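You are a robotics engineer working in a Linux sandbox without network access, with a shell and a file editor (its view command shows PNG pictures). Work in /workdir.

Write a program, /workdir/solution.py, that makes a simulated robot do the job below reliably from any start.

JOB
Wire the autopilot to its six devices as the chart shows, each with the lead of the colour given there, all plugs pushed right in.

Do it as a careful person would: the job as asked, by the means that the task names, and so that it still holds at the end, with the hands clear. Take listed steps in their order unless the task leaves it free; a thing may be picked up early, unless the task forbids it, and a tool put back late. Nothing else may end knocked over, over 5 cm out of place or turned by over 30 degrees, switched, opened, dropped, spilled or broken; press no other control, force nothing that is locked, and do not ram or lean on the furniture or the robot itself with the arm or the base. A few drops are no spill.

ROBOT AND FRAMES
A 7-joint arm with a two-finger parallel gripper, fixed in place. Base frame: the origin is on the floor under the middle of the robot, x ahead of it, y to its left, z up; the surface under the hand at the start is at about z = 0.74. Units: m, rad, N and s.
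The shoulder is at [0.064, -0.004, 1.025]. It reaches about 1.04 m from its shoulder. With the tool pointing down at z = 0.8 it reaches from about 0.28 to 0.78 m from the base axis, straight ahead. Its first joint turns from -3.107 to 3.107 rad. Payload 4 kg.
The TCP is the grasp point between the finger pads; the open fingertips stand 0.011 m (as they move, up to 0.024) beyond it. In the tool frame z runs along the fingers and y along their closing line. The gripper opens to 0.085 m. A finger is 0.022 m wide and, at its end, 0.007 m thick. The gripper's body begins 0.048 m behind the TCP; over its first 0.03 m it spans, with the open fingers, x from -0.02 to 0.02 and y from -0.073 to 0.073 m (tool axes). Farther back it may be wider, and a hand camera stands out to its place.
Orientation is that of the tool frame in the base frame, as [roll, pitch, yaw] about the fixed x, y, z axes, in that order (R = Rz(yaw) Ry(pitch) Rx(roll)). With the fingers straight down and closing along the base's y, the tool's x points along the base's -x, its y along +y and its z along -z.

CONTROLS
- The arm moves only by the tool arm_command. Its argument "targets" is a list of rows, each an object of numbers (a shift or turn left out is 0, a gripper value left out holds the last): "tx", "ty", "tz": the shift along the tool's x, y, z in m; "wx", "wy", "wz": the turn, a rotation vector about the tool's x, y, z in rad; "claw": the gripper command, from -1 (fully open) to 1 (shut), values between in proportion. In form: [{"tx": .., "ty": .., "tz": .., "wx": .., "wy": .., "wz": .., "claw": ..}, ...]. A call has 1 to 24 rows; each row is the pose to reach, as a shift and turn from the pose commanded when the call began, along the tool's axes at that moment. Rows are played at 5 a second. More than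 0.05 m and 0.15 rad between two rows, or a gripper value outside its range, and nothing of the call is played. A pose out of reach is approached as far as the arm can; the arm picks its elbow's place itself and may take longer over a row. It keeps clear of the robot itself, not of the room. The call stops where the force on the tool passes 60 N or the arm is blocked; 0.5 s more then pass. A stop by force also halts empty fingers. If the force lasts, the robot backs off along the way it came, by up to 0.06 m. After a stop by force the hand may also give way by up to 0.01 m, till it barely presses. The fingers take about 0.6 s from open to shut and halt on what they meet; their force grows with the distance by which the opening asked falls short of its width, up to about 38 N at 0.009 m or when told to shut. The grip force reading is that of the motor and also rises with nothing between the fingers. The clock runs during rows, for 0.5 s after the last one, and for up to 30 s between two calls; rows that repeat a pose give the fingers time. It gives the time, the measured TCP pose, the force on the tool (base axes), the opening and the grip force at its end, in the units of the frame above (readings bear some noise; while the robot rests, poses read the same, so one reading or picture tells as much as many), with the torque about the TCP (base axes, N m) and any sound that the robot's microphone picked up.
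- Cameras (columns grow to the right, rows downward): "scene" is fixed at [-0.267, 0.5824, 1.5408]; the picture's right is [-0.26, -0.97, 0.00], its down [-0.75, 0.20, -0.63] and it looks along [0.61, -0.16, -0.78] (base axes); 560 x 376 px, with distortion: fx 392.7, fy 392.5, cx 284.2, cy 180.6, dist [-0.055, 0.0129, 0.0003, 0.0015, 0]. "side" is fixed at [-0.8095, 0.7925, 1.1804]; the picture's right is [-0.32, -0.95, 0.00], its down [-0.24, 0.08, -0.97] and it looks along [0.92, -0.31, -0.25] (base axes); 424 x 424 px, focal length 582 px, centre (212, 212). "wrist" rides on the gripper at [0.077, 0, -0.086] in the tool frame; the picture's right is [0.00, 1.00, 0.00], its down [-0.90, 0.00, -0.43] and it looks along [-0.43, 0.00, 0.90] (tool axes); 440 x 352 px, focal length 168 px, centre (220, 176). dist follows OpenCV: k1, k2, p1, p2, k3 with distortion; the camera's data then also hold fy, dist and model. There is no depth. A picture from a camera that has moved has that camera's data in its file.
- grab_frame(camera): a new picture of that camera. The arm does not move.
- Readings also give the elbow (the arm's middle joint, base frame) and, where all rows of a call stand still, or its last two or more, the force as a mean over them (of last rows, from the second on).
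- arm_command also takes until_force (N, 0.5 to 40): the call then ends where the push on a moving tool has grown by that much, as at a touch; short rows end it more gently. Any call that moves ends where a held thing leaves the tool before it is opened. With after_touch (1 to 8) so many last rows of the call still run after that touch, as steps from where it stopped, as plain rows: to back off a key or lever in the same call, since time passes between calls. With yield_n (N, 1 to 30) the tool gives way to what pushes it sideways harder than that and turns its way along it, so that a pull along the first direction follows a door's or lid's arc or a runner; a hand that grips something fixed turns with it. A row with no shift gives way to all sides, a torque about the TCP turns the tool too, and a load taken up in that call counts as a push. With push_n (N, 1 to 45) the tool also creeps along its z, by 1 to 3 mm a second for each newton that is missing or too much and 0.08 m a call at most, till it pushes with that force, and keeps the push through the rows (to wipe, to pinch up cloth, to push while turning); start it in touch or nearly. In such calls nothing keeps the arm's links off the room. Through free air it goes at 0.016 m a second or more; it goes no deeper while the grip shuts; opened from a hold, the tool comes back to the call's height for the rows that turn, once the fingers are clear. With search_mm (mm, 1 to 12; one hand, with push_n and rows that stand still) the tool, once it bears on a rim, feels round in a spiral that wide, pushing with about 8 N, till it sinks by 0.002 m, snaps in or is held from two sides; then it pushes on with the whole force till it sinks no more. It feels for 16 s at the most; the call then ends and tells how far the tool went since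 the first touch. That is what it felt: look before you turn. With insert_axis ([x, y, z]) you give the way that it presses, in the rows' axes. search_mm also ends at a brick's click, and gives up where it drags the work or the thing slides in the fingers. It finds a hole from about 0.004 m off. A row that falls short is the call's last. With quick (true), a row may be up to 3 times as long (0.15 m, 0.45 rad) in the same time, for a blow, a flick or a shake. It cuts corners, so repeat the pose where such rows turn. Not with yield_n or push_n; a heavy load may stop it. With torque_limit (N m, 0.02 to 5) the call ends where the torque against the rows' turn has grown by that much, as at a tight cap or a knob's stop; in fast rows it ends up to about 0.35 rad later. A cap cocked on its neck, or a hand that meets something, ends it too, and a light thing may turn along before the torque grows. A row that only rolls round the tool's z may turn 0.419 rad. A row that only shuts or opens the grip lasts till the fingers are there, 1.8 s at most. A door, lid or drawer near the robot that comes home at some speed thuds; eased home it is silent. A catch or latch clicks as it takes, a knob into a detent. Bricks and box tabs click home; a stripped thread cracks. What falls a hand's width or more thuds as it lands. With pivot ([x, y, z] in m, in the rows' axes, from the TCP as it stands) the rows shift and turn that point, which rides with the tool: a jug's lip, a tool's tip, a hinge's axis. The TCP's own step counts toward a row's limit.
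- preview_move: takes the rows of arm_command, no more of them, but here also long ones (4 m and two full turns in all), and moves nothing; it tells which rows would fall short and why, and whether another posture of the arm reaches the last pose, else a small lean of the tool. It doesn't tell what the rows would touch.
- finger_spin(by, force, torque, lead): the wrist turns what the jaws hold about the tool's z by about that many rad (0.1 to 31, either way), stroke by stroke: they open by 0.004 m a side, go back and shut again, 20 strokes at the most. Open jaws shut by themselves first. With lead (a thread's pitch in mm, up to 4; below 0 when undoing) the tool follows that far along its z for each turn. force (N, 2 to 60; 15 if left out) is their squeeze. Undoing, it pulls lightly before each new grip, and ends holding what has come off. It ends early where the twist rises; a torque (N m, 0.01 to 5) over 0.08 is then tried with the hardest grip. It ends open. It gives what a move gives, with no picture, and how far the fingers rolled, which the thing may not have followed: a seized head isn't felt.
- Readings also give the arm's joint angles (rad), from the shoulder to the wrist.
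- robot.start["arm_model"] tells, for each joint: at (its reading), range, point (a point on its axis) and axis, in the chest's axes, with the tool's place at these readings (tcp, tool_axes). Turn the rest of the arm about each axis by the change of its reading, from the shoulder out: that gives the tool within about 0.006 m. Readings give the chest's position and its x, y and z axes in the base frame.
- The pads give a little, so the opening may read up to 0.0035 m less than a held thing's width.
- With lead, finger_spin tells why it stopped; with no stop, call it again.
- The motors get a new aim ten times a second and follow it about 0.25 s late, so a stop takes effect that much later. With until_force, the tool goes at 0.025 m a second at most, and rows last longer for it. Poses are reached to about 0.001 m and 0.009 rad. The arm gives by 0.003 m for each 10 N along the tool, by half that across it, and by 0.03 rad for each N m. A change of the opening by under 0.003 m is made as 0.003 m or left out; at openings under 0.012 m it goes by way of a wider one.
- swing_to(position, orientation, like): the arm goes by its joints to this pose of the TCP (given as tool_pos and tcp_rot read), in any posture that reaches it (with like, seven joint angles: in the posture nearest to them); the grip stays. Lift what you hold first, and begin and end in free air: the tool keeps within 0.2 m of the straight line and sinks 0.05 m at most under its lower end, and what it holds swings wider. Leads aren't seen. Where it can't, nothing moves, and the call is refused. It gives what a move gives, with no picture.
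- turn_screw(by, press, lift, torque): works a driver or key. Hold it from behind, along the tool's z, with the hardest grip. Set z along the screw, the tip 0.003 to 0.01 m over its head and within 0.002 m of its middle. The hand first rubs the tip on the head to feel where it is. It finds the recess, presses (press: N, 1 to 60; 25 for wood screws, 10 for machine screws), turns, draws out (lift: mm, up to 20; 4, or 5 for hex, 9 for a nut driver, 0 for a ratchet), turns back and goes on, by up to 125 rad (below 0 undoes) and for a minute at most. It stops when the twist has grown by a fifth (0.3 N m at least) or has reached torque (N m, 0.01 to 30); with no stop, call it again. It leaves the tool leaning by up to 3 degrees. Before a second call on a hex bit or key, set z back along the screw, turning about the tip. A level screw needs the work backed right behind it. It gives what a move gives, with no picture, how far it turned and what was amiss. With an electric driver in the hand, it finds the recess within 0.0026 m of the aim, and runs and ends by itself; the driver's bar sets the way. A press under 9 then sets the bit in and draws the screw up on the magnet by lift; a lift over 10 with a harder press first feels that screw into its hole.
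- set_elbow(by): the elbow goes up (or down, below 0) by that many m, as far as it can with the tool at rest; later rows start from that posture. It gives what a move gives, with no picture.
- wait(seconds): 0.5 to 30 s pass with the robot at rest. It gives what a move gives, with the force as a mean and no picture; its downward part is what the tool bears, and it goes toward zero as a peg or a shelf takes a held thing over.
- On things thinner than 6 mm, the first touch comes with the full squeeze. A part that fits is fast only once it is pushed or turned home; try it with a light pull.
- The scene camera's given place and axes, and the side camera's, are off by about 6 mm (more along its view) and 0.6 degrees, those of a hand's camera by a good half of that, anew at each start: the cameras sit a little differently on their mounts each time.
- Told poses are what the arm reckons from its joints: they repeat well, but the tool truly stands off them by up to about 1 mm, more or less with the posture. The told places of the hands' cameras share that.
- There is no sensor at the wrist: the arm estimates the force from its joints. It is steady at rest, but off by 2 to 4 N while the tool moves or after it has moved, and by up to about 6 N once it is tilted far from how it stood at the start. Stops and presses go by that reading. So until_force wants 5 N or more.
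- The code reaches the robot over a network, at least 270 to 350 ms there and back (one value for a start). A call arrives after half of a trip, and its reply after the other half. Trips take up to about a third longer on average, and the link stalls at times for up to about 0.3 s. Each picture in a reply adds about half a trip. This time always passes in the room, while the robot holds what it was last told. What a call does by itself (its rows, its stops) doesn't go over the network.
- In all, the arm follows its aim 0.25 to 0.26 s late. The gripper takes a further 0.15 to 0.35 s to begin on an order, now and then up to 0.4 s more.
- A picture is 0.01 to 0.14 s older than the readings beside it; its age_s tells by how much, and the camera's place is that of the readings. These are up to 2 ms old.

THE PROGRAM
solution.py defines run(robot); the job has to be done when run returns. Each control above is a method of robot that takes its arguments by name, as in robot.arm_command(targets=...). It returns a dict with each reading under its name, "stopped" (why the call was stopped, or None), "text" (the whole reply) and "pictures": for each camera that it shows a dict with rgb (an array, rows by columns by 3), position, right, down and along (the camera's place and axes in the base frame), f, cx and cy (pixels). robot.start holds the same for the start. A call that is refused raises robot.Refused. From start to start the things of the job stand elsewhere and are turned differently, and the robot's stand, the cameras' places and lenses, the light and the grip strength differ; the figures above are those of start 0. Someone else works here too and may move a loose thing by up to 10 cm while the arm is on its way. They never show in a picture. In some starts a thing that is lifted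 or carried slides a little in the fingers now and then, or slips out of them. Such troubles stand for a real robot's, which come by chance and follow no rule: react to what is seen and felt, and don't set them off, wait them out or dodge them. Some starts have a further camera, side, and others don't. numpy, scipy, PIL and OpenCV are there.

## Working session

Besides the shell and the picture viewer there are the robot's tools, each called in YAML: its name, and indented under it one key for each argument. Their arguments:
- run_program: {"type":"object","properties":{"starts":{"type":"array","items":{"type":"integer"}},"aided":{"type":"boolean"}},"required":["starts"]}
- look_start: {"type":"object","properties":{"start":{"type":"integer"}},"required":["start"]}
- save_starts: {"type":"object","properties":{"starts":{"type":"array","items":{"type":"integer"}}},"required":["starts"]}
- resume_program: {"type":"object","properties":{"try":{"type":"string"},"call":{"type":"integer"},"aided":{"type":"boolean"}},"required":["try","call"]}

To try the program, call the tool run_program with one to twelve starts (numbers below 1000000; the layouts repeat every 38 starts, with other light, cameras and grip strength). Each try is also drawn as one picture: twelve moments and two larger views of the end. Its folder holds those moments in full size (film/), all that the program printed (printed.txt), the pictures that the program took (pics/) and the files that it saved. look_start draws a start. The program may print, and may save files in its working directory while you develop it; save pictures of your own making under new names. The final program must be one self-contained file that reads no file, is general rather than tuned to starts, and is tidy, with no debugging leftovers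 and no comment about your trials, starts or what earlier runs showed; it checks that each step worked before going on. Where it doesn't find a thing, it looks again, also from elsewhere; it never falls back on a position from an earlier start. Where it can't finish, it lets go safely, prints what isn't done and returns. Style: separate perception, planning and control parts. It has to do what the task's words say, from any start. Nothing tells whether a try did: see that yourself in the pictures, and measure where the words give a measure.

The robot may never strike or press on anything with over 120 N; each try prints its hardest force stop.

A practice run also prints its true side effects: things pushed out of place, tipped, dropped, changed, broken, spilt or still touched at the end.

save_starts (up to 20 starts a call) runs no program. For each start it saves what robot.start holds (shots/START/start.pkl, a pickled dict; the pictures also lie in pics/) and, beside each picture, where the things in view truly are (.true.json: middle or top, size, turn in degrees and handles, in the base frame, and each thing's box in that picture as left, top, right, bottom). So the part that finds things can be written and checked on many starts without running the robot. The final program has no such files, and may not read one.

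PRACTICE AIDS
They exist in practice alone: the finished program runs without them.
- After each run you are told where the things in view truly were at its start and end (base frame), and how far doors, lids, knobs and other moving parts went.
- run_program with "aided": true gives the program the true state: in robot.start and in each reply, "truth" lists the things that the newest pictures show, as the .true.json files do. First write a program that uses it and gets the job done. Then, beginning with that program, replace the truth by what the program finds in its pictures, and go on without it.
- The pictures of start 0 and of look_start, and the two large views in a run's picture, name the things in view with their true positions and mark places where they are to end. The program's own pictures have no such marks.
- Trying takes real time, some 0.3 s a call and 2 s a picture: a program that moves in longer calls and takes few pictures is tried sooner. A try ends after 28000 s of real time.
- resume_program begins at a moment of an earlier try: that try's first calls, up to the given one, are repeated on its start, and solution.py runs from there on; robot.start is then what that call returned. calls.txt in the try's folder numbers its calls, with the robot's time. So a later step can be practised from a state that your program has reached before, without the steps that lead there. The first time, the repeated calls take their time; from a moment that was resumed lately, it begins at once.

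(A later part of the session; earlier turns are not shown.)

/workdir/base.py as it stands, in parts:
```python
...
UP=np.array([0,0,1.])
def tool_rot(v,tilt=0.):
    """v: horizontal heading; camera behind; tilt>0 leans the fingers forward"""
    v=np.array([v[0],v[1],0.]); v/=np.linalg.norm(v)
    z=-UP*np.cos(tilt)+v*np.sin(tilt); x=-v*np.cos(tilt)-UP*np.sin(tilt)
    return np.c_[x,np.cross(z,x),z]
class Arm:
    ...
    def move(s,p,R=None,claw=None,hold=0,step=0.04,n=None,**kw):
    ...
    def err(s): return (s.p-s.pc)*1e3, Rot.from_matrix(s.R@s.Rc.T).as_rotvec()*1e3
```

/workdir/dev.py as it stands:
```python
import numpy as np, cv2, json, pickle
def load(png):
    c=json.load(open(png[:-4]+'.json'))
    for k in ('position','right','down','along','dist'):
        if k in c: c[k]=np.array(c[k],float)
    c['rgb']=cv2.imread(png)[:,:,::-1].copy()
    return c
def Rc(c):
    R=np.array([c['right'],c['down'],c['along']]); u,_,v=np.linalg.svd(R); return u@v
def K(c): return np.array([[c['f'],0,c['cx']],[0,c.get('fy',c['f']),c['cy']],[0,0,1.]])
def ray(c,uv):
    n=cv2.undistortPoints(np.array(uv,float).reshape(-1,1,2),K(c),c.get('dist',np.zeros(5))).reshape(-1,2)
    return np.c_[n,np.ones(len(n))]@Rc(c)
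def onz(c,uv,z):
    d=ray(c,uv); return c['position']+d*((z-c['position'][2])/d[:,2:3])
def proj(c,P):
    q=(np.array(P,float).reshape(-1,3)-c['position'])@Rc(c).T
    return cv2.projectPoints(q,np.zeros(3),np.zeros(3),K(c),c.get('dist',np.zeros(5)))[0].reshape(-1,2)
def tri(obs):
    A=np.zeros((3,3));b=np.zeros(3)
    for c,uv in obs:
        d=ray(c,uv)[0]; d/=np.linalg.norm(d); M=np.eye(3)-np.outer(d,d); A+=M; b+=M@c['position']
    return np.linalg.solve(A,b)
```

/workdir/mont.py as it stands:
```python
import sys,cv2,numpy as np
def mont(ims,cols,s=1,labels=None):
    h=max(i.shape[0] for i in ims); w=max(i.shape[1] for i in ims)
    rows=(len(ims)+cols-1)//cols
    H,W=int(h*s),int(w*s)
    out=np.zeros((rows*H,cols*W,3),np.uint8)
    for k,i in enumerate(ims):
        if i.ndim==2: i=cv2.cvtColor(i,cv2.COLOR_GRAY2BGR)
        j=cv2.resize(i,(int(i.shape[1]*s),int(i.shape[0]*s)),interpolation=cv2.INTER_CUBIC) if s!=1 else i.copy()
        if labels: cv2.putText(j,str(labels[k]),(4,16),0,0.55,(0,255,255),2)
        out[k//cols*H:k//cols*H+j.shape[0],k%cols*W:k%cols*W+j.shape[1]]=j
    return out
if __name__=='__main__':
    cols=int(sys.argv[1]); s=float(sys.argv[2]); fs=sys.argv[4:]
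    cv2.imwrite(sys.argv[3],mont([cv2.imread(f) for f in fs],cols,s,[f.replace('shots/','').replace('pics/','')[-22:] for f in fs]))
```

View /workdir/v/a.png

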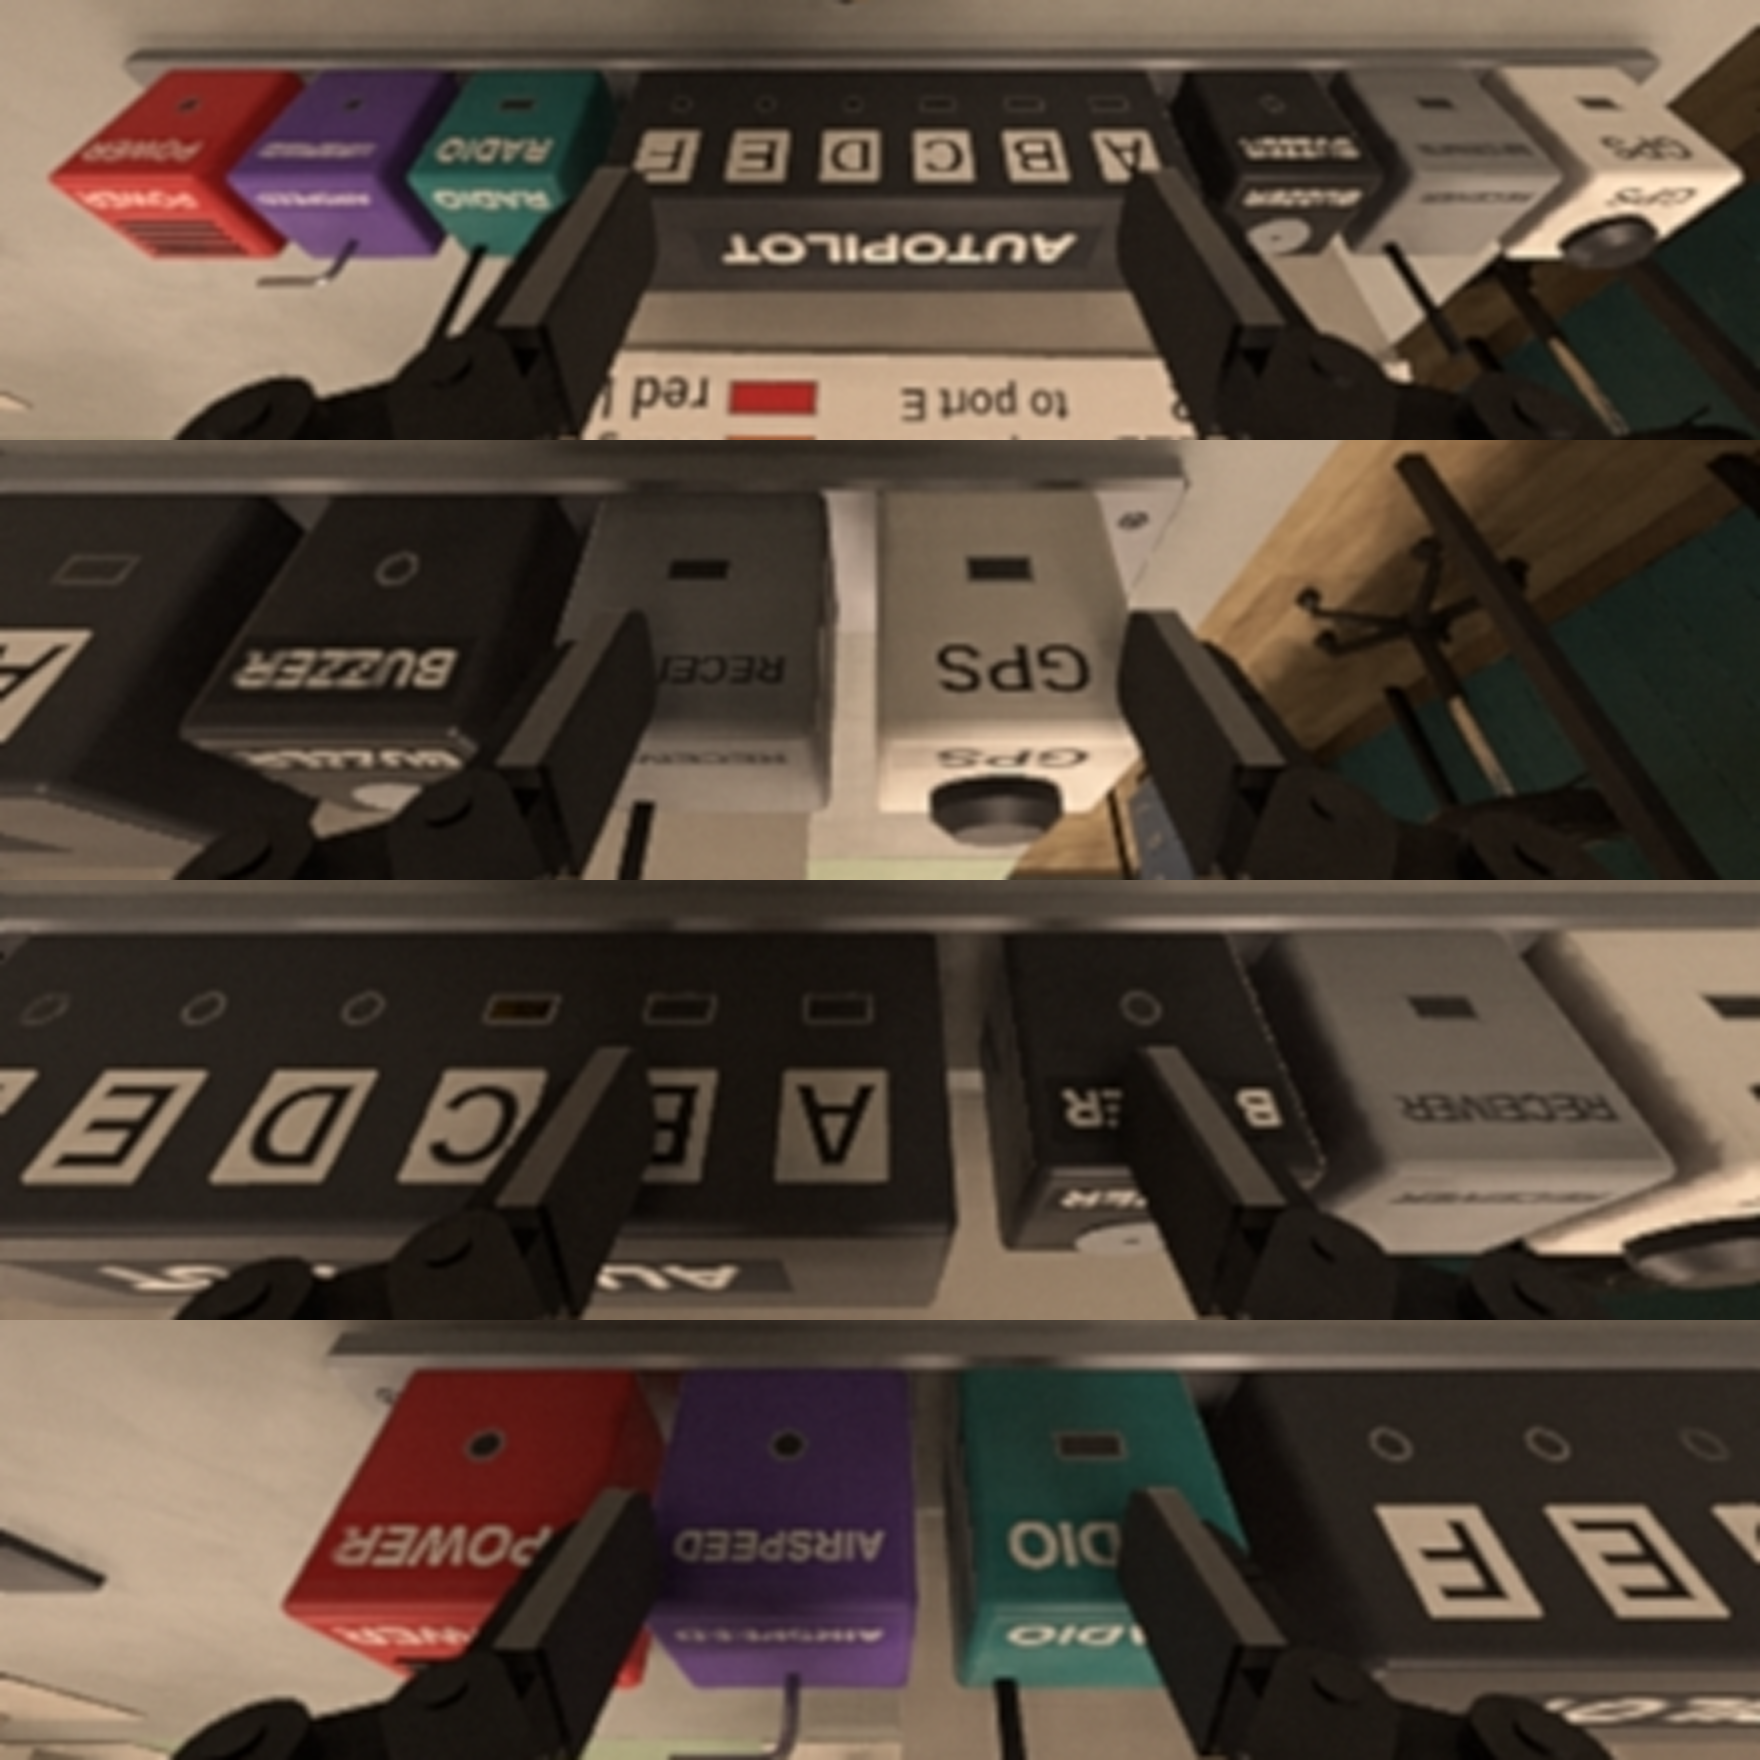

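```bash
cd /workdir; python3 - <<'E'
from dev import *
np.set_printoptions(precision=1,suppress=True)
C={n:load(f'runs/003_start0/pics/{n:03d}_wrist.png') for n in (4,10,14,24)}
O={4:dict(P=(188,103),AS=(352,103),RA=(517,103),F=(681,103),E=(766,103),D=(852,103),C=(937,103),B=(1023,103),A=(1108,103),BZ=(1271,103),RE=(1435,103),G=(1597,103),Dl=(820,181),Dr=(880,181),Db=(822,131),Gt=(1742,176),Pt=(50,176),r0=(1658,66),r1=(125,66),Gb=(1618,68),Pb=(175,69)),
10:dict(A=(96,569),BZ=(396,568),RE=(698,569),G=(999,568),r0=(1185,490),Gb=(1097,490)),
14:dict(F=(45,1008),E=(203,1008),D=(362,1008),C=(521,1008),B=(680,1008),A=(838,1008),BZ=(1140,1008),RE=(1442,1008),Dl=(212,1182),Dr=(322,1182),Db=(284,1070)),
24:dict(P=(485,1445),AS=(787,1445),RA=(1089,1445),F=(1390,1444),E=(1547,1444),D=(1705,1444),Pt=(283,1605),r1=(327,1362),Pb=(415,1368))}
u=np.array([.707,-.707,0]); v=np.array([.707,.707,0]); c=np.array([.382,.502,.74])
for k in O[4]:
    obs=[(C[n],np.array([O[n][k][0]/4,(O[n][k][1]-440*i)/4+160])) for i,n in enumerate(C) if k in O[n]]
    if len(obs)>1:
        P=tri(obs); print(k,np.array([u,v,[0,0,1]])@(P-c)*1e3,[proj(a,P)[0]-b for a,b in obs])
E
```

```text
P [270.8  -9.   36.5] [array([-0.,  0.]), array([ 0. , -0.1])]
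AS [207.5  -8.   35.7] [array([-0.1,  0.1]), array([ 0.1, -0.2])]
RA [143.   -7.2  35. ] [array([-0.1,  0.2]), array([ 0.1, -0.3])]
F [78.1 -6.7 34.6] [array([0.1, 0.2]), array([-0.2, -0.3]), array([-0. , -0.1])]
E [44.3 -6.7 34.6] [array([0.1, 0.2]), array([-0.2, -0.3]), array([-0.1, -0.1])]
D [10.2 -6.7 34.6] [array([0.1, 0.2]), array([-0.2, -0.4]), array([-0., -0.])]
C [-23.6  -6.3  34.2] [array([0.1, 0.3]), array([-0.2, -0.5])]
B [-57.8  -6.5  34.3] [array([0.1, 0.2]), array([-0.2, -0.5])]
A [-91.7  -6.1  34.4] [array([0.1, 0.4]), array([-0.1, -0.6]), array([-0.1, -0.2])]
BZ [-156.6   -6.3   34.4] [array([0.2, 0.4]), array([-0.1, -0.4]), array([-0.2, -0.3])]
RE [-221.7   -6.2   34.4] [array([0.1, 0.4]), array([-0.1, -0.5]), array([ 0.1, -0.3])]
G [-286.8   -6.1   33.9] [array([0.2, 0.3]), array([-0.1, -0.6])]
Dl [20.7 -5.  71.4] [array([0. , 0.1]), array([-0.1, -0.1])]
Dr [-0.7 -6.4 72.1] [array([-0. , -0.1]), array([0.1, 0.2])]
Db [21.4 -4.4 47.7] [array([0.1, 0.4]), array([-0.3, -0.8])]
Pt [297.3  -5.7  69.5] [array([ 0.2, -0.1]), array([-0.2,  0.2])]
r0 [-335.6   -2.5    8.6] [array([0.2, 0.4]), array([-0.1, -0.7])]
r1 [320.4  -4.6  10.1] [array([ 0.1, -0.1]), array([-0.1,  0.2])]
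Gb [-312.6   -5.8   12.3] [array([-0., -0.]), array([0. , 0.1])]
Pb [299.7  -3.3  10.7] [array([ 0., -0.]), array([-0.,  0.])]
```

```bash
cd /workdir; cat > e2.py <<'E'
def run(robot):
    a=Arm(robot)
    u=np.array([.7071,-.7071,0]); v=np.array([.7071,.7071,0]); c=np.array([.382,.502,.74])-u*.0067-v*.0065
    B=np.array([u,v,UP])
    def P(uu,vv,z): return c+u*uu+v*vv+UP*z
    def rep(tag):
        print(tag,a.o['t'],'p',B@(a.p-c)*1e3,'cmd',B@(a.pc-c)*1e3,'F',B@a.F,'gap',a.o['finger_gap'],a.o['grasp_force'],a.o['stopped'],a.err()[1])
    claw=lambda g:1-2*g/.085
    a.move(P(.1,-.08,.2),tool_rot(v),claw(.02))
    a.move(P(.1,-.04,.035),hold=2); rep('over')
    robot.grab_frame(camera='wrist')
    a.move(P(.1,-.04,.018),n=20,until_force=6); rep('table')
    a.move(P(.1,-.04,.06),hold=2); rep('up')
    for tilt in (.4,.2,.1,0):
        R=tool_rot(v,tilt)
        tip=P(.068,-.035,.035)
        a.move(tip-R[:,2]*.0185,R,hold=2); rep('pre')
        a.move(a.pc+v*.032,n=24,until_force=6); rep(f'face {tilt}')
        q=a.p+a.R[:,2]*.0235-a.R[:,0]*.011
        print('   corner',B@(q-c)*1e3)
        robot.grab_frame(camera='wrist')
        a.move(a.p-v*.025,hold=1)
    a.move(P(.068,-.06,.12),tool_rot(v))
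    pl=np.array([.159,.559,.7465]); h=np.array([np.cos(np.radians(81)),np.sin(np.radians(81)),0])
    R=tool_rot(h,.2); g=pl-h*.008-R[:,2]*.0185
    a.move(g+UP*.08,R,claw(.03),hold=2); robot.grab_frame(camera='wrist')
    a.move(g+UP*.03,hold=2); robot.grab_frame(camera='wrist')
    a.move(g+UP*.001,hold=2,step=.01); rep('down'); robot.grab_frame(camera='wrist')
    a.move(a.pc,claw=1,hold=4); rep('grip'); robot.grab_frame(camera='wrist')
    off=a.R.T@(pl+h*.017-a.p); print('tip in tool',off)
    a.move(a.pc+UP*.05,step=.02); R=tool_rot(v,.2)
    a.move(P(-.28,-.03,.05)-R@off,R,step=.02,hold=2); rep('pre'); robot.grab_frame(camera='wrist')
    a.move(P(-.28,-.008,.035)-R@off,R,step=.01,hold=2); rep('pre'); o=robot.grab_frame(camera='wrist'); print([t for t in o['truth'] if 'blue' in t['name']])
    for du,dz in ((0,.008),(0,.004),(0,.002),(0,-.002),(0,-.004),(.004,0),(-.004,0),(.002,0),(-.002,0),(0,0)):
        a.move(P(-.28+du,-.008,.035+dz)-R@off,hold=2)
        a.move(a.pc+v*.016,n=20,until_force=8)
        print(du,dz,'tip',B@(a.p+a.R@off-c)*1e3,'F',B@a.F,a.o['stopped'])
        if (du,dz)!=(0,0): a.move(P(-.28+du,-.008,.035+dz)-R@off,step=.005)
    print(a.o['text']); robot.grab_frame(camera='wrist')
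    for k in range(8):
        a.move(a.pc+v*.0015,hold=1); print('tip',B@(a.p+a.R@off-c)*1e3,'F',B@a.F,a.o['stopped'],[k for k in a.o if 'sound' in k or 'hear' in k])
        if (B@a.F)[1]<-45: break
    print(a.o['text']); o=robot.grab_frame(camera='wrist'); print([t for t in o['truth'] if 'blue' in t['name']])
    a.move(a.p,hold=1); a.move(a.pc,claw=claw(.026),hold=3); a.move(a.pc+UP*.03,hold=2);o=robot.grab_frame(camera='wrist'); print([t for t in o['truth'] if 'blue' in t['name']])
    a.move(a.pc+UP*.1-v*.05,hold=2); robot.grab_frame(camera='wrist')
E
cat base.py e2.py > solution.py
```

```text
(no output)
```

run_program:
  starts: [0]
  aided: true

```text
start 0: the program ran to its end; ended at 154 s after 80 calls; force stops 0; side effects: none; picture: runs/004_start0/film.png
truly, at the start (base frame, m): blue lead middle [0.16, 0.445, 0.744]; blue plug middle [0.201, 0.554, 0.746], turned -9.0 degrees; blue plug middle [0.159, 0.559, 0.746], turned -9.0 degrees; yellow lead middle [0.244, 0.422, 0.743]; yellow plug middle [0.359, 0.419, 0.746], turned -79.0 degrees; yellow plug middle [0.353, 0.46, 0.746], turned -81.0 degrees; white lead middle [-0.003, 0.528, 0.742]; white plug middle [0.103, 0.574, 0.746], turned -56.0 degrees; white plug middle [0.079, 0.609, 0.746], turned -56.0 degrees; green lead middle [0.42, 0.144, 0.744]; green plug middle [0.488, 0.237, 0.746], turned -42.0 degrees; green plug middle [0.497, 0.221, 0.746], turned -40.0 degrees; orange lead middle [0.209, 0.389, 0.744]; orange plug middle [0.233, 0.499, 0.747], turned -26.0 degrees; orange plug middle [0.277, 0.487, 0.747], turned -23.0 degrees; red lead middle [0.387, 0.193, 0.742]
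truly, at the end (base frame, m): blue lead middle [0.087, 0.581, 0.748]; blue plug middle [0.211, 0.56, 0.746], turned -83.0 degrees; blue plug middle [0.16, 0.69, 0.747], turned -44.0 degrees; yellow lead middle [0.244, 0.422, 0.743]; yellow plug middle [0.359, 0.419, 0.746], turned -79.0 degrees; yellow plug middle [0.353, 0.46, 0.746], turned -81.0 degrees; white lead middle [-0.003, 0.528, 0.742]; white plug middle [0.103, 0.574, 0.746], turned -56.0 degrees; white plug middle [0.079, 0.609, 0.746], turned -56.0 degrees; green lead middle [0.42, 0.144, 0.744]; green plug middle [0.488, 0.237, 0.746], turned -42.0 degrees; green plug middle [0.497, 0.221, 0.746], turned -40.0 degrees; orange lead middle [0.209, 0.389, 0.744]; orange plug middle [0.233, 0.499, 0.747], turned -26.0 degrees; orange plug middle [0.277, 0.487, 0.747], turned -23.0 degrees; red lead middle [0.387, 0.193, 0.742]
11, 0.7934]
tcp_rot: [3.14, 0.19, -2.351]
wrist_force: [0.2, 2.1, -0.5]
moment: [-0.43, 0.13, -0.11]
finger_gap: 0.0168
grasp_force: 37.8
joint angles: [1.354, 1.061, -0.325, 0.998, 0.483, 1.005, 2.194]
elbow: [0.1449, 0.3571, 1.2318]
joints allow a turn about the tool's z of: [5.934, -1.047]
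chest position: [0.0, -0.0001, 1.0247]
chest axes: [[1.0, 0.0, 0.0], [0.0, 1.0, 0.0], [0.0, 0.0, 1.0]]
stopped in row 18: the force on the tool changed by as much as was asked; the commanded pose now lies on the row's line, as far along as the tool got
tip [-280.2586    1.8822   34.4679] F [-0.495   0.0707 -1.1   ] None []
tip [-280.6207    1.8893   34.186 ] F [ 0.4243 -1.8385  0.2   ] None []
tip [-280.608     1.8618   34.1406] F [ 1.2021 -4.7376  0.2   ] None []
tip [-280.7076    1.893    34.1826] F [ 1.5556 -7.071   1.1   ] None []
tip [-280.9405    1.8531   34.0256] F [ 2.2627 -9.1923  1.9   ] None []
tip [-281.011     1.8638   33.9388] F [  2.9698 -10.7479   2.    ] None []
tip [-281.3721    1.8548   33.7244] F [  3.5355 -13.7177   2.2   ] None []
tip [-281.4674    1.8648   33.4376] F [  4.1719 -16.1926   3.    ] None []
t: 145.6
tool_pos: [0.1544, 0.6824, 0.7937]
tcp_rot: [-3.135, 0.173, -2.351]
wrist_force: [-8.5, -14.4, 3.0]
moment: [-0.69, 0.39, -0.17]
finger_gap: 0.0168
grasp_force: 37.9
joint angles: [1.356, 1.08, -0.33, 0.955, 0.476, 1.047, 2.21]
elbow: [0.1449, 0.3598, 1.2251]
joints allow a turn about the tool's z of: [5.934, -1.047]
chest position: [-0.0002, -0.0005, 1.0247]
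chest axes: [[1.0, 0.0, 0.0002], [0.0, 1.0, 0.0005], [-0.0002, -0.0005, 1.0]]
[{'name': 'blue lead', 'centre': [0.088, 0.582, 0.751], 'corners': [[0.186, 0.557, 0.746], [0.145, 0.673, 0.773], [0.022, 0.575, 0.748], [0.031, 0.54, 0.746]], 'top_z': 0.773}, {'name': 'blue plug', 'centre': [0.211, 0.56, 0.746], 'size': [0.017, 0.013, 0.034], 'yaw': -83.0, 'tilt': 90, 'foot_top_z': [0.74, 0.753]}, {'name': 'blue plug', 'centre': [0.162, 0.691, 0.774], 'size': [0.017, 0.013, 0.034], 'yaw': -45.0, 'tilt': 92, 'foot_top_z': [0.767, 0.781]}]
[{'name': 'blue lead', 'centre': [0.087, 0.581, 0.748], 'corners': [[0.186, 0.557, 0.746], [0.143, 0.672, 0.75], [0.019, 0.572, 0.751], [0.027, 0.54, 0.747]], 'top_z': 0.755}, {'name': 'blue plug', 'centre': [0.211, 0.56, 0.746], 'size': [0.017, 0.013, 0.034], 'yaw': -83.0, 'tilt': 90, 'foot_top_z': [0.74, 0.753]}, {'name': 'blue plug', 'centre': [0.16, 0.69, 0.747], 'size': [0.017, 0.013, 0.034], 'yaw': -44.0, 'tilt': 84, 'foot_top_z': [0.739, 0.756]}]
```

```bash
cd /workdir; head -32 runs/004_start0/printed.txt | cut -c1-330; python3 mont.py 4 1.1 v/a.png runs/004_start0/pics/*wrist.png
```

```text
over 4.3 p [ 99.5421 -40.5223  35.1   ] cmd [ 99.9981 -39.9992  35.    ] F [ 0.495   2.3334 -1.2   ] gap 0.02 0.1 None [-1.6967  3.957  -2.8087]
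table 9.2 p [ 99.4007 -39.8152  24.7   ] cmd [ 99.4007 -39.8152  24.7   ] F [-0.8485  2.5456  1.    ] gap 0.0196 0.1 stopped in row 17: the force on the tool changed by as much as was asked; the commanded pose now lies on the row's line, as far along as the tool got [0. 0. 0.]
up 10.6 p [ 99.9664 -39.9566  59.7   ] cmd [ 99.9981 -39.9992  60.    ] F [ 0.      2.2627 -0.2   ] gap 0.02 0.1 None [0. 0. 0.]
pre 12.8 p [ 68.0054 -42.3607  51.7   ] cmd [ 67.9987 -42.2035  52.0396] F [ 0.1414  1.4142 -1.    ] gap 0.02 0.0 None [ 2.4517 -0.3735  3.8162]
face 0.4 17.9 p [ 68.4297 -19.0264  51.6   ] cmd [ 68.4297 -19.0264  51.6   ] F [-1.2021  1.0606 -0.3   ] gap 0.02 0.1 stopped in row 21: the force on the tool changed by as much as was asked; the commanded pose now lies on the row's line, as far along as the tool got [0. 0. 0.]
   corner [68.3542  0.2562 34.2387]
pre 21.2 p [ 68.0054 -38.401   53.    ] cmd [ 67.9987 -38.6747  53.1312] F [0.3535 2.0506 0.3   ] gap 0.02 0.2 None [ 1.7618 -6.7289  1.4702]
face 0.2 26.4 p [ 67.5812 -15.2081  53.5   ] cmd [ 67.5812 -15.2081  53.5   ] F [ 0.0707  1.6263 -0.6   ] gap 0.02 0.0 stopped in row 21: the force on the tool changed by as much as was asked; the commanded pose now lies on the row's line, as far along as the tool got [0. 0. 0.]
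   corner [67.6787  0.2622 32.6696]
pre 29.6 p [ 68.2883 -36.7039  52.7   ] cmd [ 67.9987 -36.8462  53.4076] F [-0.8485  1.9799 -1.7   ] gap 0.02 0.1 None [3.2345 1.8208 0.5549]
face 0.1 34.8 p [ 68.0054 -12.804   53.3   ] cmd [ 68.0054 -12.804   53.3   ] F [-0.9192  1.9092 -0.9   ] gap 0.0196 0.0 stopped in row 22: the force on the tool changed by as much as was asked; the commanded pose now lies on the row's line, as far along as the tool got [0. 0. 0.]
   corner [67.9184  0.5093 31.029 ]
pre 38.0 p [ 67.864  -35.0069  53.7   ] cmd [ 67.9987 -34.9993  53.5   ] F [-0.9899  2.2627 -0.1   ] gap 0.02 0.1 None [ 4.6595 -2.4136 -1.8015]
face 0 42.6 p [ 68.0762 -14.1474  53.4   ] cmd [ 68.0762 -14.1474  53.4   ] F [-0.3535  2.3334  0.2   ] gap 0.0196 0.1 stopped in row 19: the force on the tool changed by as much as was asked; the commanded pose now lies on the row's line, as far along as the tool got [0. 0. 0.]
   corner [68.0589 -2.9833 29.9776]
down 53.0 p [-183.9343 -120.9195   25.6   ] cmd [-184.4256 -120.3242   25.6312] F [-0.3535  2.4748 -0.3   ] gap 0.03 0.0 None [-5.3703  4.4241 -1.4208]
grip 55.8 p [-184.3585 -120.9195   26.1   ] cmd [-184.4256 -120.3242   25.6312] F [-0.7071  3.1112  1.4   ] gap 0.0168 37.8 None [-3.0805  6.048  -3.0239]
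tip in tool [-0.0248 -0.0003  0.0249]
pre 60.2 p [-279.7463  -60.0382   69.6   ] cmd [-280.3092  -59.2744   69.4817] F [ 0.2121  2.0506 -0.8   ] gap 0.0168 37.7 None [ 0.3984  1.8106 -1.4899]
pre 62.6 p [-279.7463  -37.1282   54.2   ] cmd [-280.3092  -37.2748   54.4817] F [-0.9899  2.4041  0.2   ] gap 0.0168 37.1 None [ 0.3984  1.8106 -1.4899]
[{'name': 'blue lead', 'centre': [0.086, 0.573, 0.751], 'corners': [[0.186, 0.553, 0.747], [0.139, 0.665, 0.774], [0.019, 0.559, 0.746], [0.032, 0.528, 0.745]], 'top_z': 0.774}, {'name': 'blue plug', 'centre': [0.21, 0.559, 0.746], 'size': [0.017, 0.013, 0.034], 'yaw': -76.0, 'tilt': 90, 'foot_top_z': [0.74, 0.753]}, {'name': 'b
0 0.008 tip [-280.9533    1.7904   41.9399] F [ 0.      1.9799 -2.6   ] stopped in row 20: the force on the tool changed by as much as was asked; the commanded pose now lies on the row's line, as far along as the tool got
0 0.004 tip [-279.1193    1.5363   39.4873] F [-0.4243  1.8385  0.2   ] stopped in row 18: the force on the tool changed by as much as was asked; the commanded pose now lies on the row's line, as far along as the tool got
0 0.002 tip [-279.4685    1.956    36.3895] F [ 0.495  2.192 -0.7  ] stopped in row 14: the force on the tool changed by as much as was asked; the commanded pose now lies on the row's line, as far along as the tool got
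0 -0.002 tip [-280.5291    1.7873   32.9435] F [-0.1414  2.4041 -0.4   ] stopped in row 20: the force on the tool changed by as much as was asked; the commanded pose now lies on the row's line, as far along as the tool got
0 -0.004 tip [-280.1048    1.9091   30.8144] F [-0.1414  0.8485 -0.1   ] stopped in row 20: the force on the tool changed by as much as was asked; the commanded pose now lies on the row's line, as far along as the tool got
0.004 0 tip [-275.9829    1.8304   35.3987] F [-0.8485  1.2728 -0.6   ] stopped in row 18: the force on the tool changed by as much as was asked; the commanded pose now lies on the row's line, as far along as the tool got
-0.004 0 tip [-283.6782    1.7367   34.8717] F [-0.6364  0.495  -1.1   ] stopped in row 18: the force on the tool changed by as much as was asked; the commanded pose now lies on the row's line, as far along as the tool got
0.002 0 tip [-277.7592    2.039    36.3004] F [-2.192  2.192 -7.3  ] stopped in row 14: the force on the tool changed by as much as was asked; the commanded pose now lies on the row's line, as far along as the tool got
-0.002 0 tip [-282.3839    1.8621   33.1399] F [ 0.2828  1.8385 -0.9   ] stopped in row 20: the force on the tool changed by as much as was asked; the commanded pose now lies on the row's line, as far along as the tool got
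0 0 tip [-280.3296    1.7096   33.6261] F [-1.3435  1.6263 -0.5   ] stopped in row 18: the force on the tool changed by as much as was asked; the commanded pose now lies on the row's line, as far along as the tool got
t: 135.1
```

View /workdir/v/a.png

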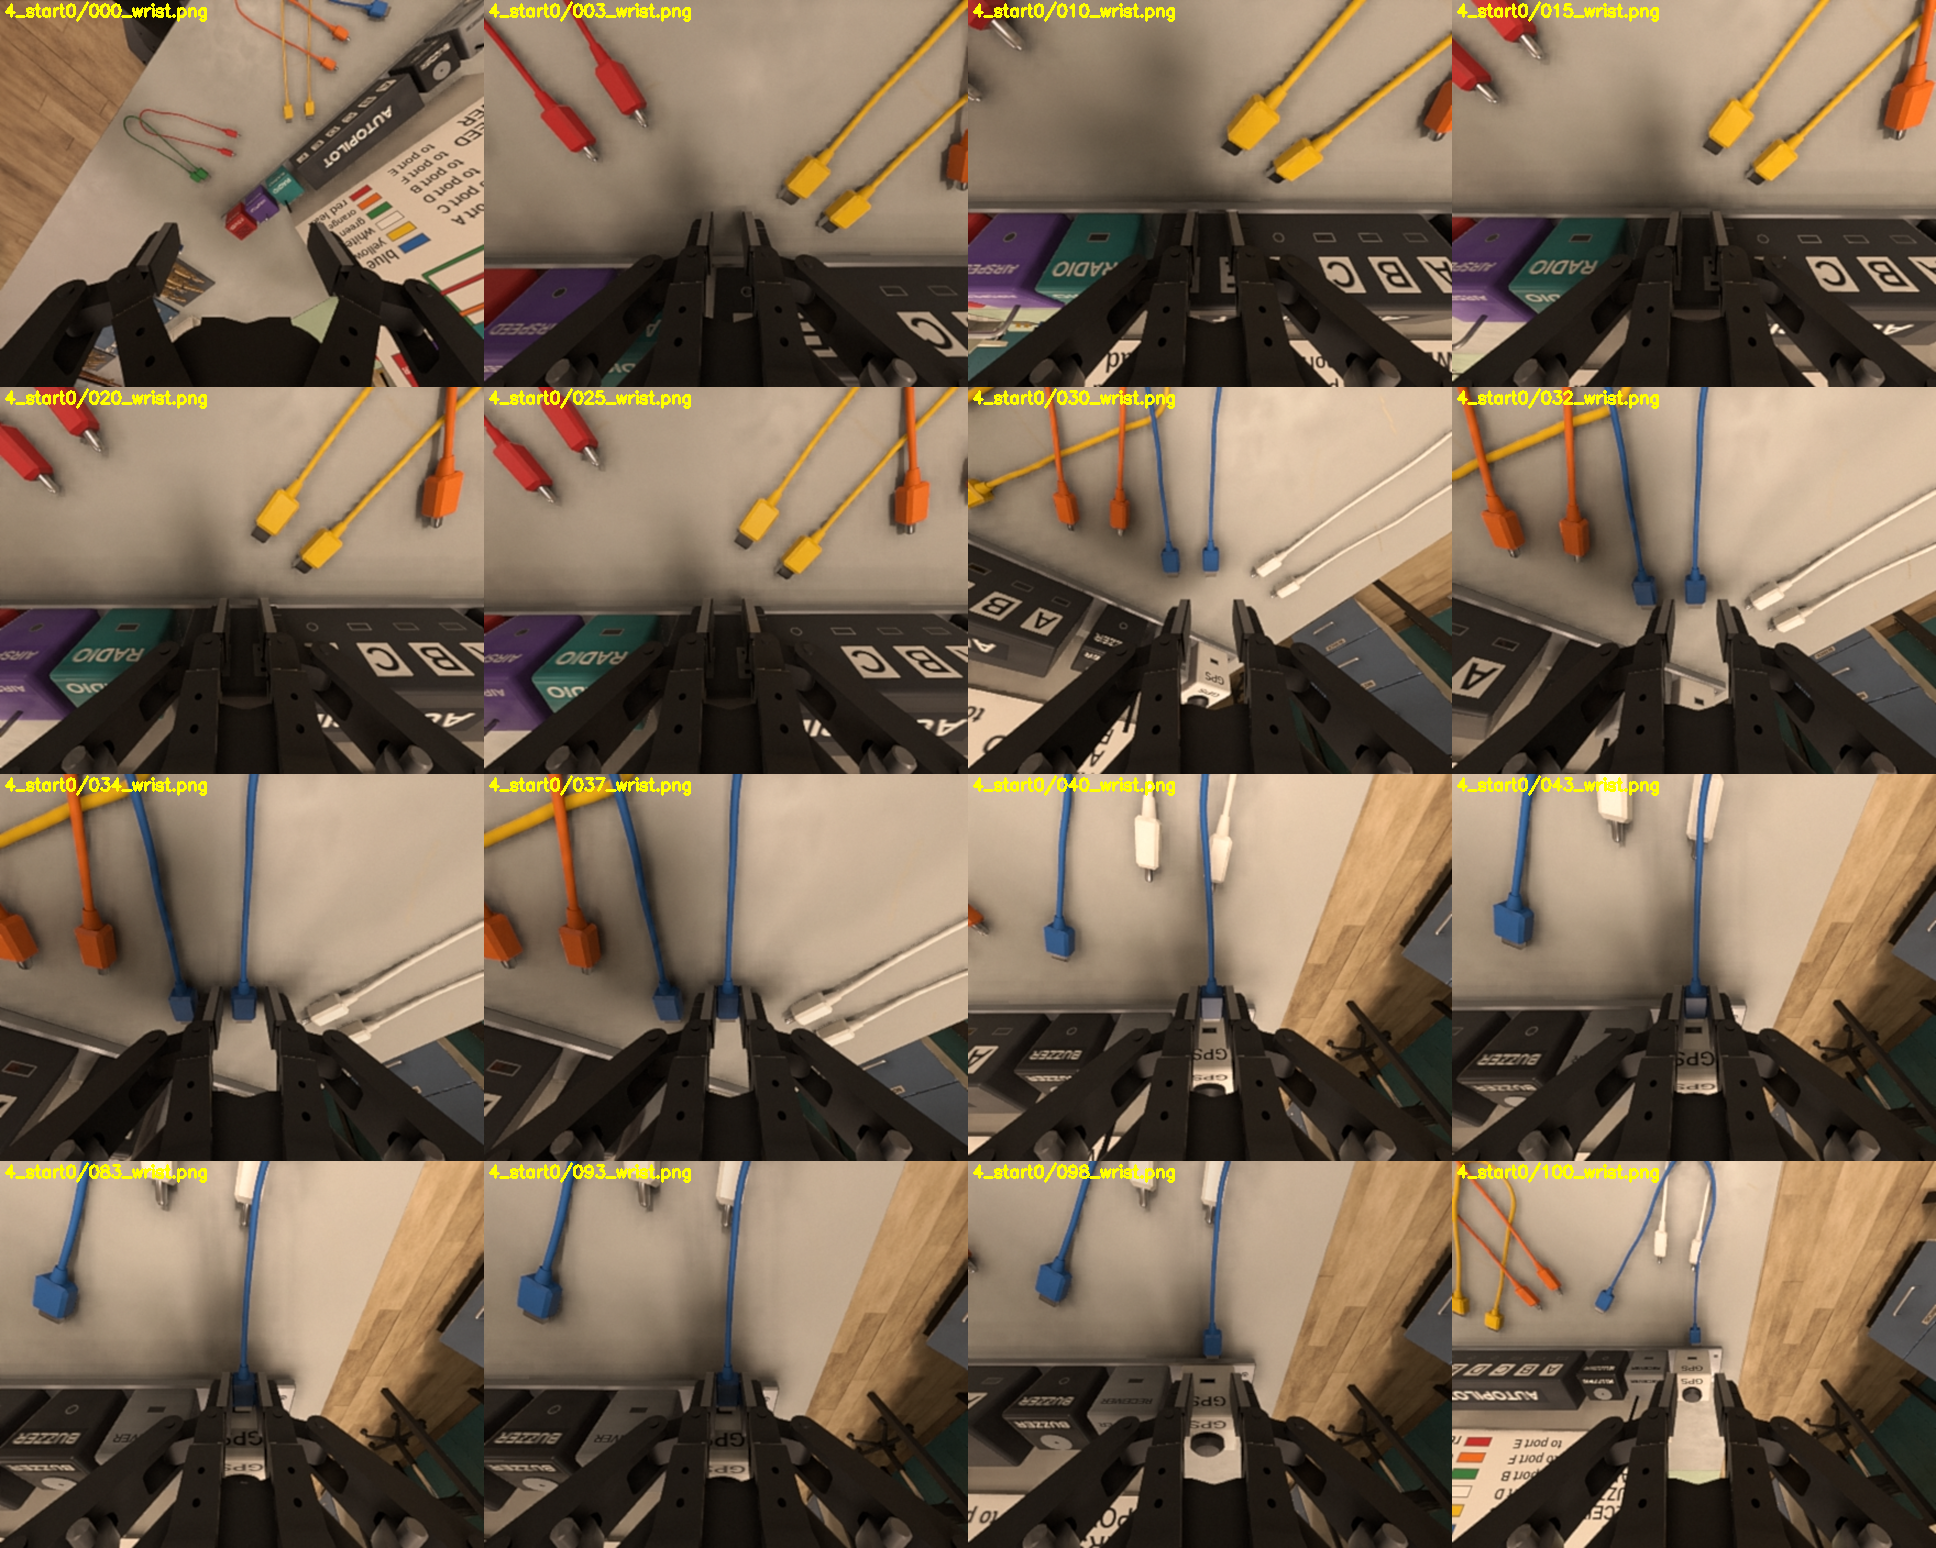

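```bash
cd /workdir; python3 - <<'E'
from dev import *
from mont import mont
ims=[];N=(34,37,40,43,83,93,98)
for n in N:
    im=cv2.imread(f'runs/004_start0/pics/{n:03d}_wrist.png')[(180 if n!=98 else 150):(260 if n!=98 else 230),190:250][::-1,::-1]
    ims.append((255*(im/255.)**.6).astype(np.uint8))
ims.append(cv2.imread(f'runs/004_start0/pics/025_wrist.png')[100:180,235:295][::-1,::-1])
cv2.imwrite('v/a.png',mont(ims,4,8,list(N)+[25]))
E
```

```text
(no output)
```

View /workdir/v/a.png

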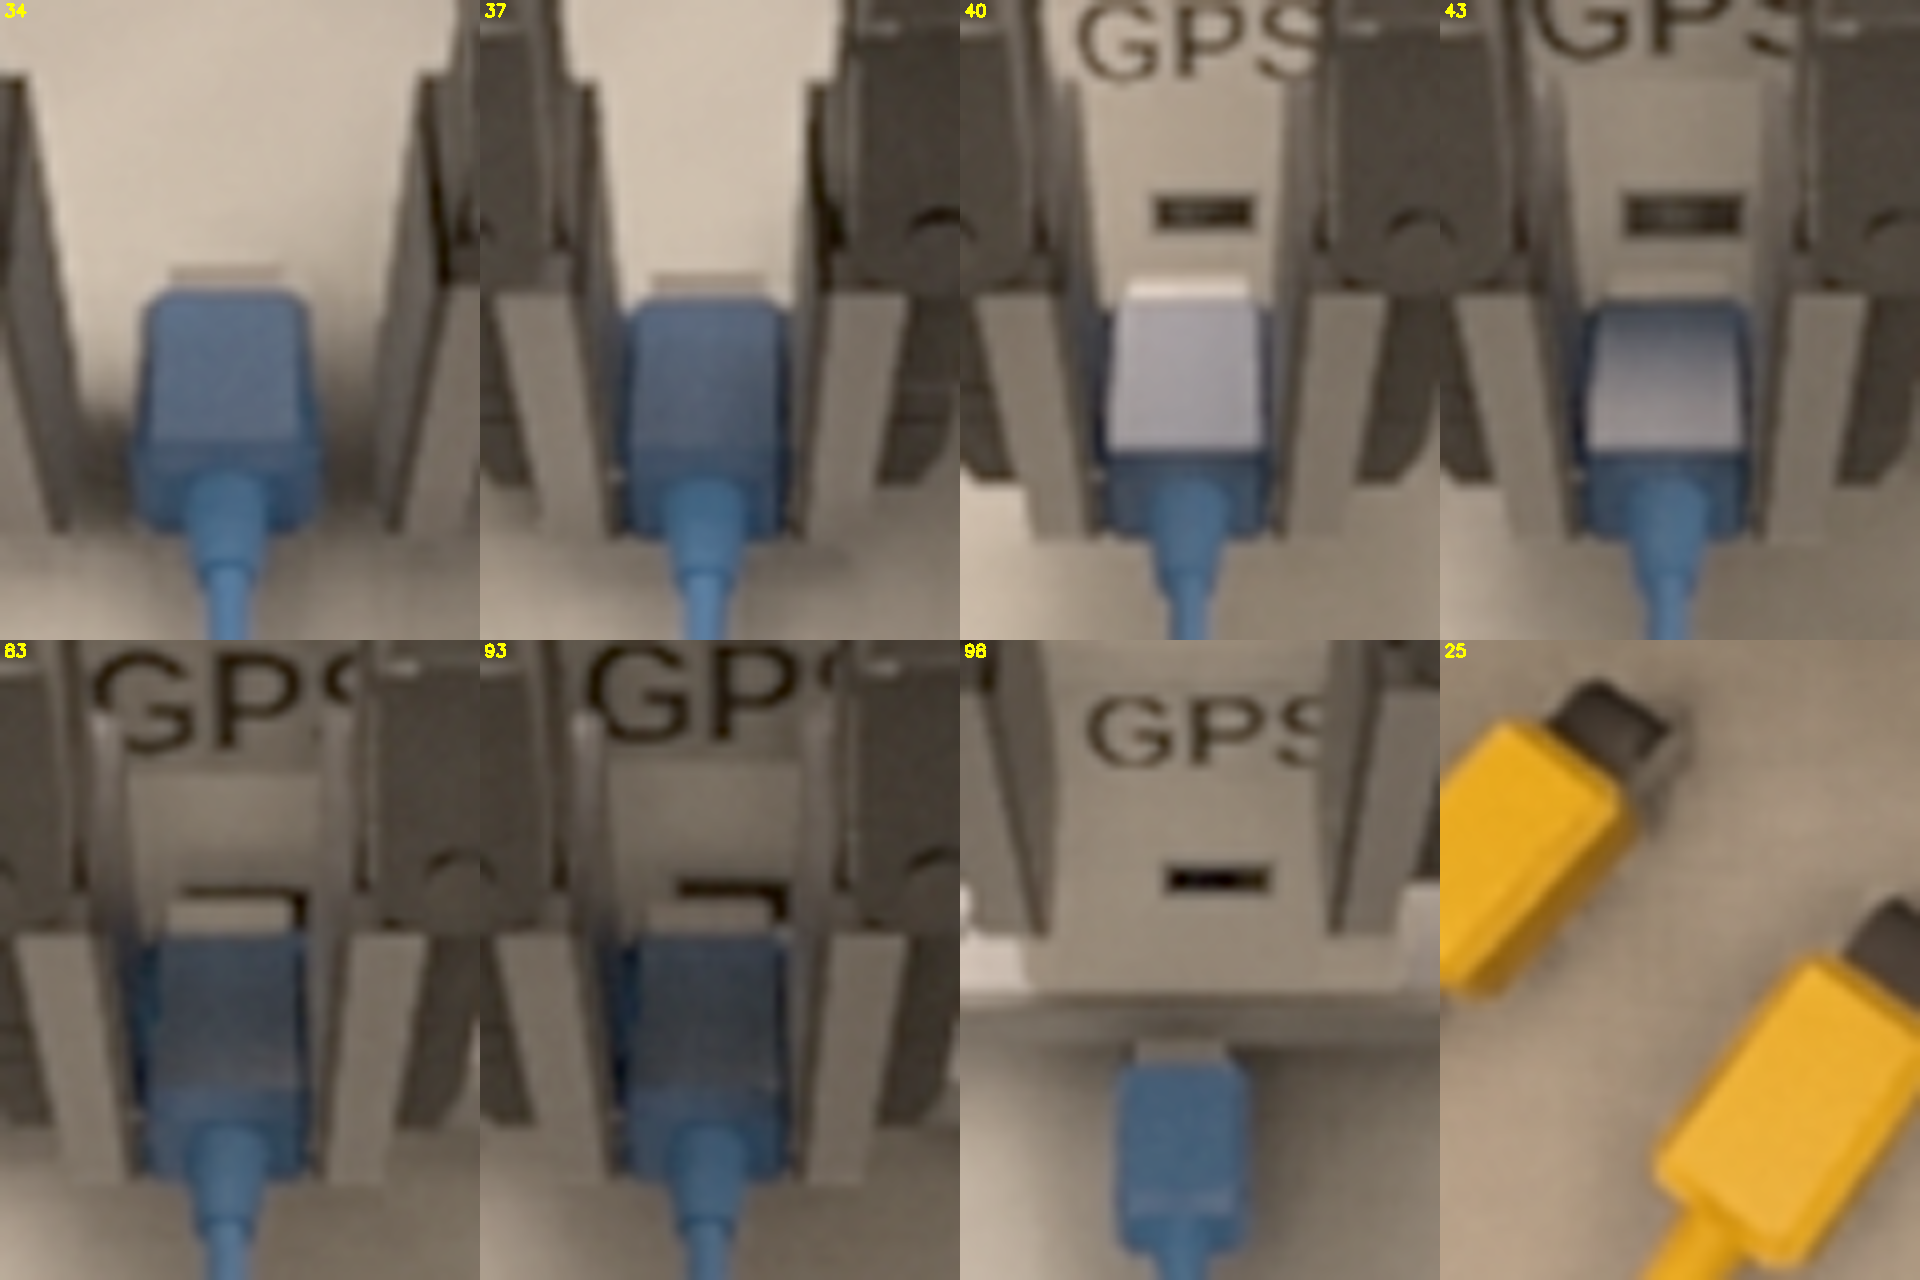

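```bash
cd /workdir; sed -n 30,42p runs/004_start0/calls.txt; cat > e3.py <<'E'
def run(robot):
    a=Arm(robot)
    u=np.array([.7071,-.7071,0]); v=np.array([.7071,.7071,0]); c=np.array([.382,.502,.74])-u*.0067-v*.0065
    B=np.array([u,v,UP])
    def P(uu,vv,z): return c+u*uu+v*vv+UP*z
    claw=lambda g:1-2*g/.085
    off=np.array([-0.0248,-0.0003,0.0249]); R=tool_rot(v,.2)
    tip=lambda:B@(a.p+a.R@off-c)*1e3
    def settle(t):
        a.move(t-R@off,R,hold=1)
        for k in range(4):
            e=t-(a.p+a.R@off)
            if np.linalg.norm(e)<.00015: break
            a.move(a.pc+e,hold=1)
        return k
    u0,z0=-.2785,.036
    for du,dz in ((0,0),(0,.5),(0,1),(0,1.5),(0,2),(0,-.5),(0,-1),(.5,0),(1,0),(1.5,0),(2,0),(-.5,0),(-1,0),(-1.5,0)):
        k=settle(P(u0+du/1e3,-.002,z0+dz/1e3)); t0=tip(); F0=a.F
        p=a.pc.copy()
        a.move(p+v*.010,n=8,hold=1)
        print(du,dz,k,'from',t0,'to',tip(),'F',B@(a.F-F0),a.o['stopped'],a.o['text'].split('chest axes')[1][60:])
        if (du,dz)==(0,0): robot.grab_frame(camera='wrist')
        a.move(p-v*.004,n=5)
        if tip()[1]>1: print('stuck',tip(),a.F); break
E
cat base.py e3.py > solution.py
```

```text
30 56.2 s grab_frame
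31 57.8 s arm_command
32 60.2 s arm_command
33 60.6 s grab_frame
34 62.6 s arm_command
35 63.0 s grab_frame
36 64.6 s arm_command
37 69.4 s arm_command
38 70.8 s arm_command
39 72.2 s arm_command
40 76.7 s arm_command
41 78.0 s arm_command
42 79.5 s arm_command
```

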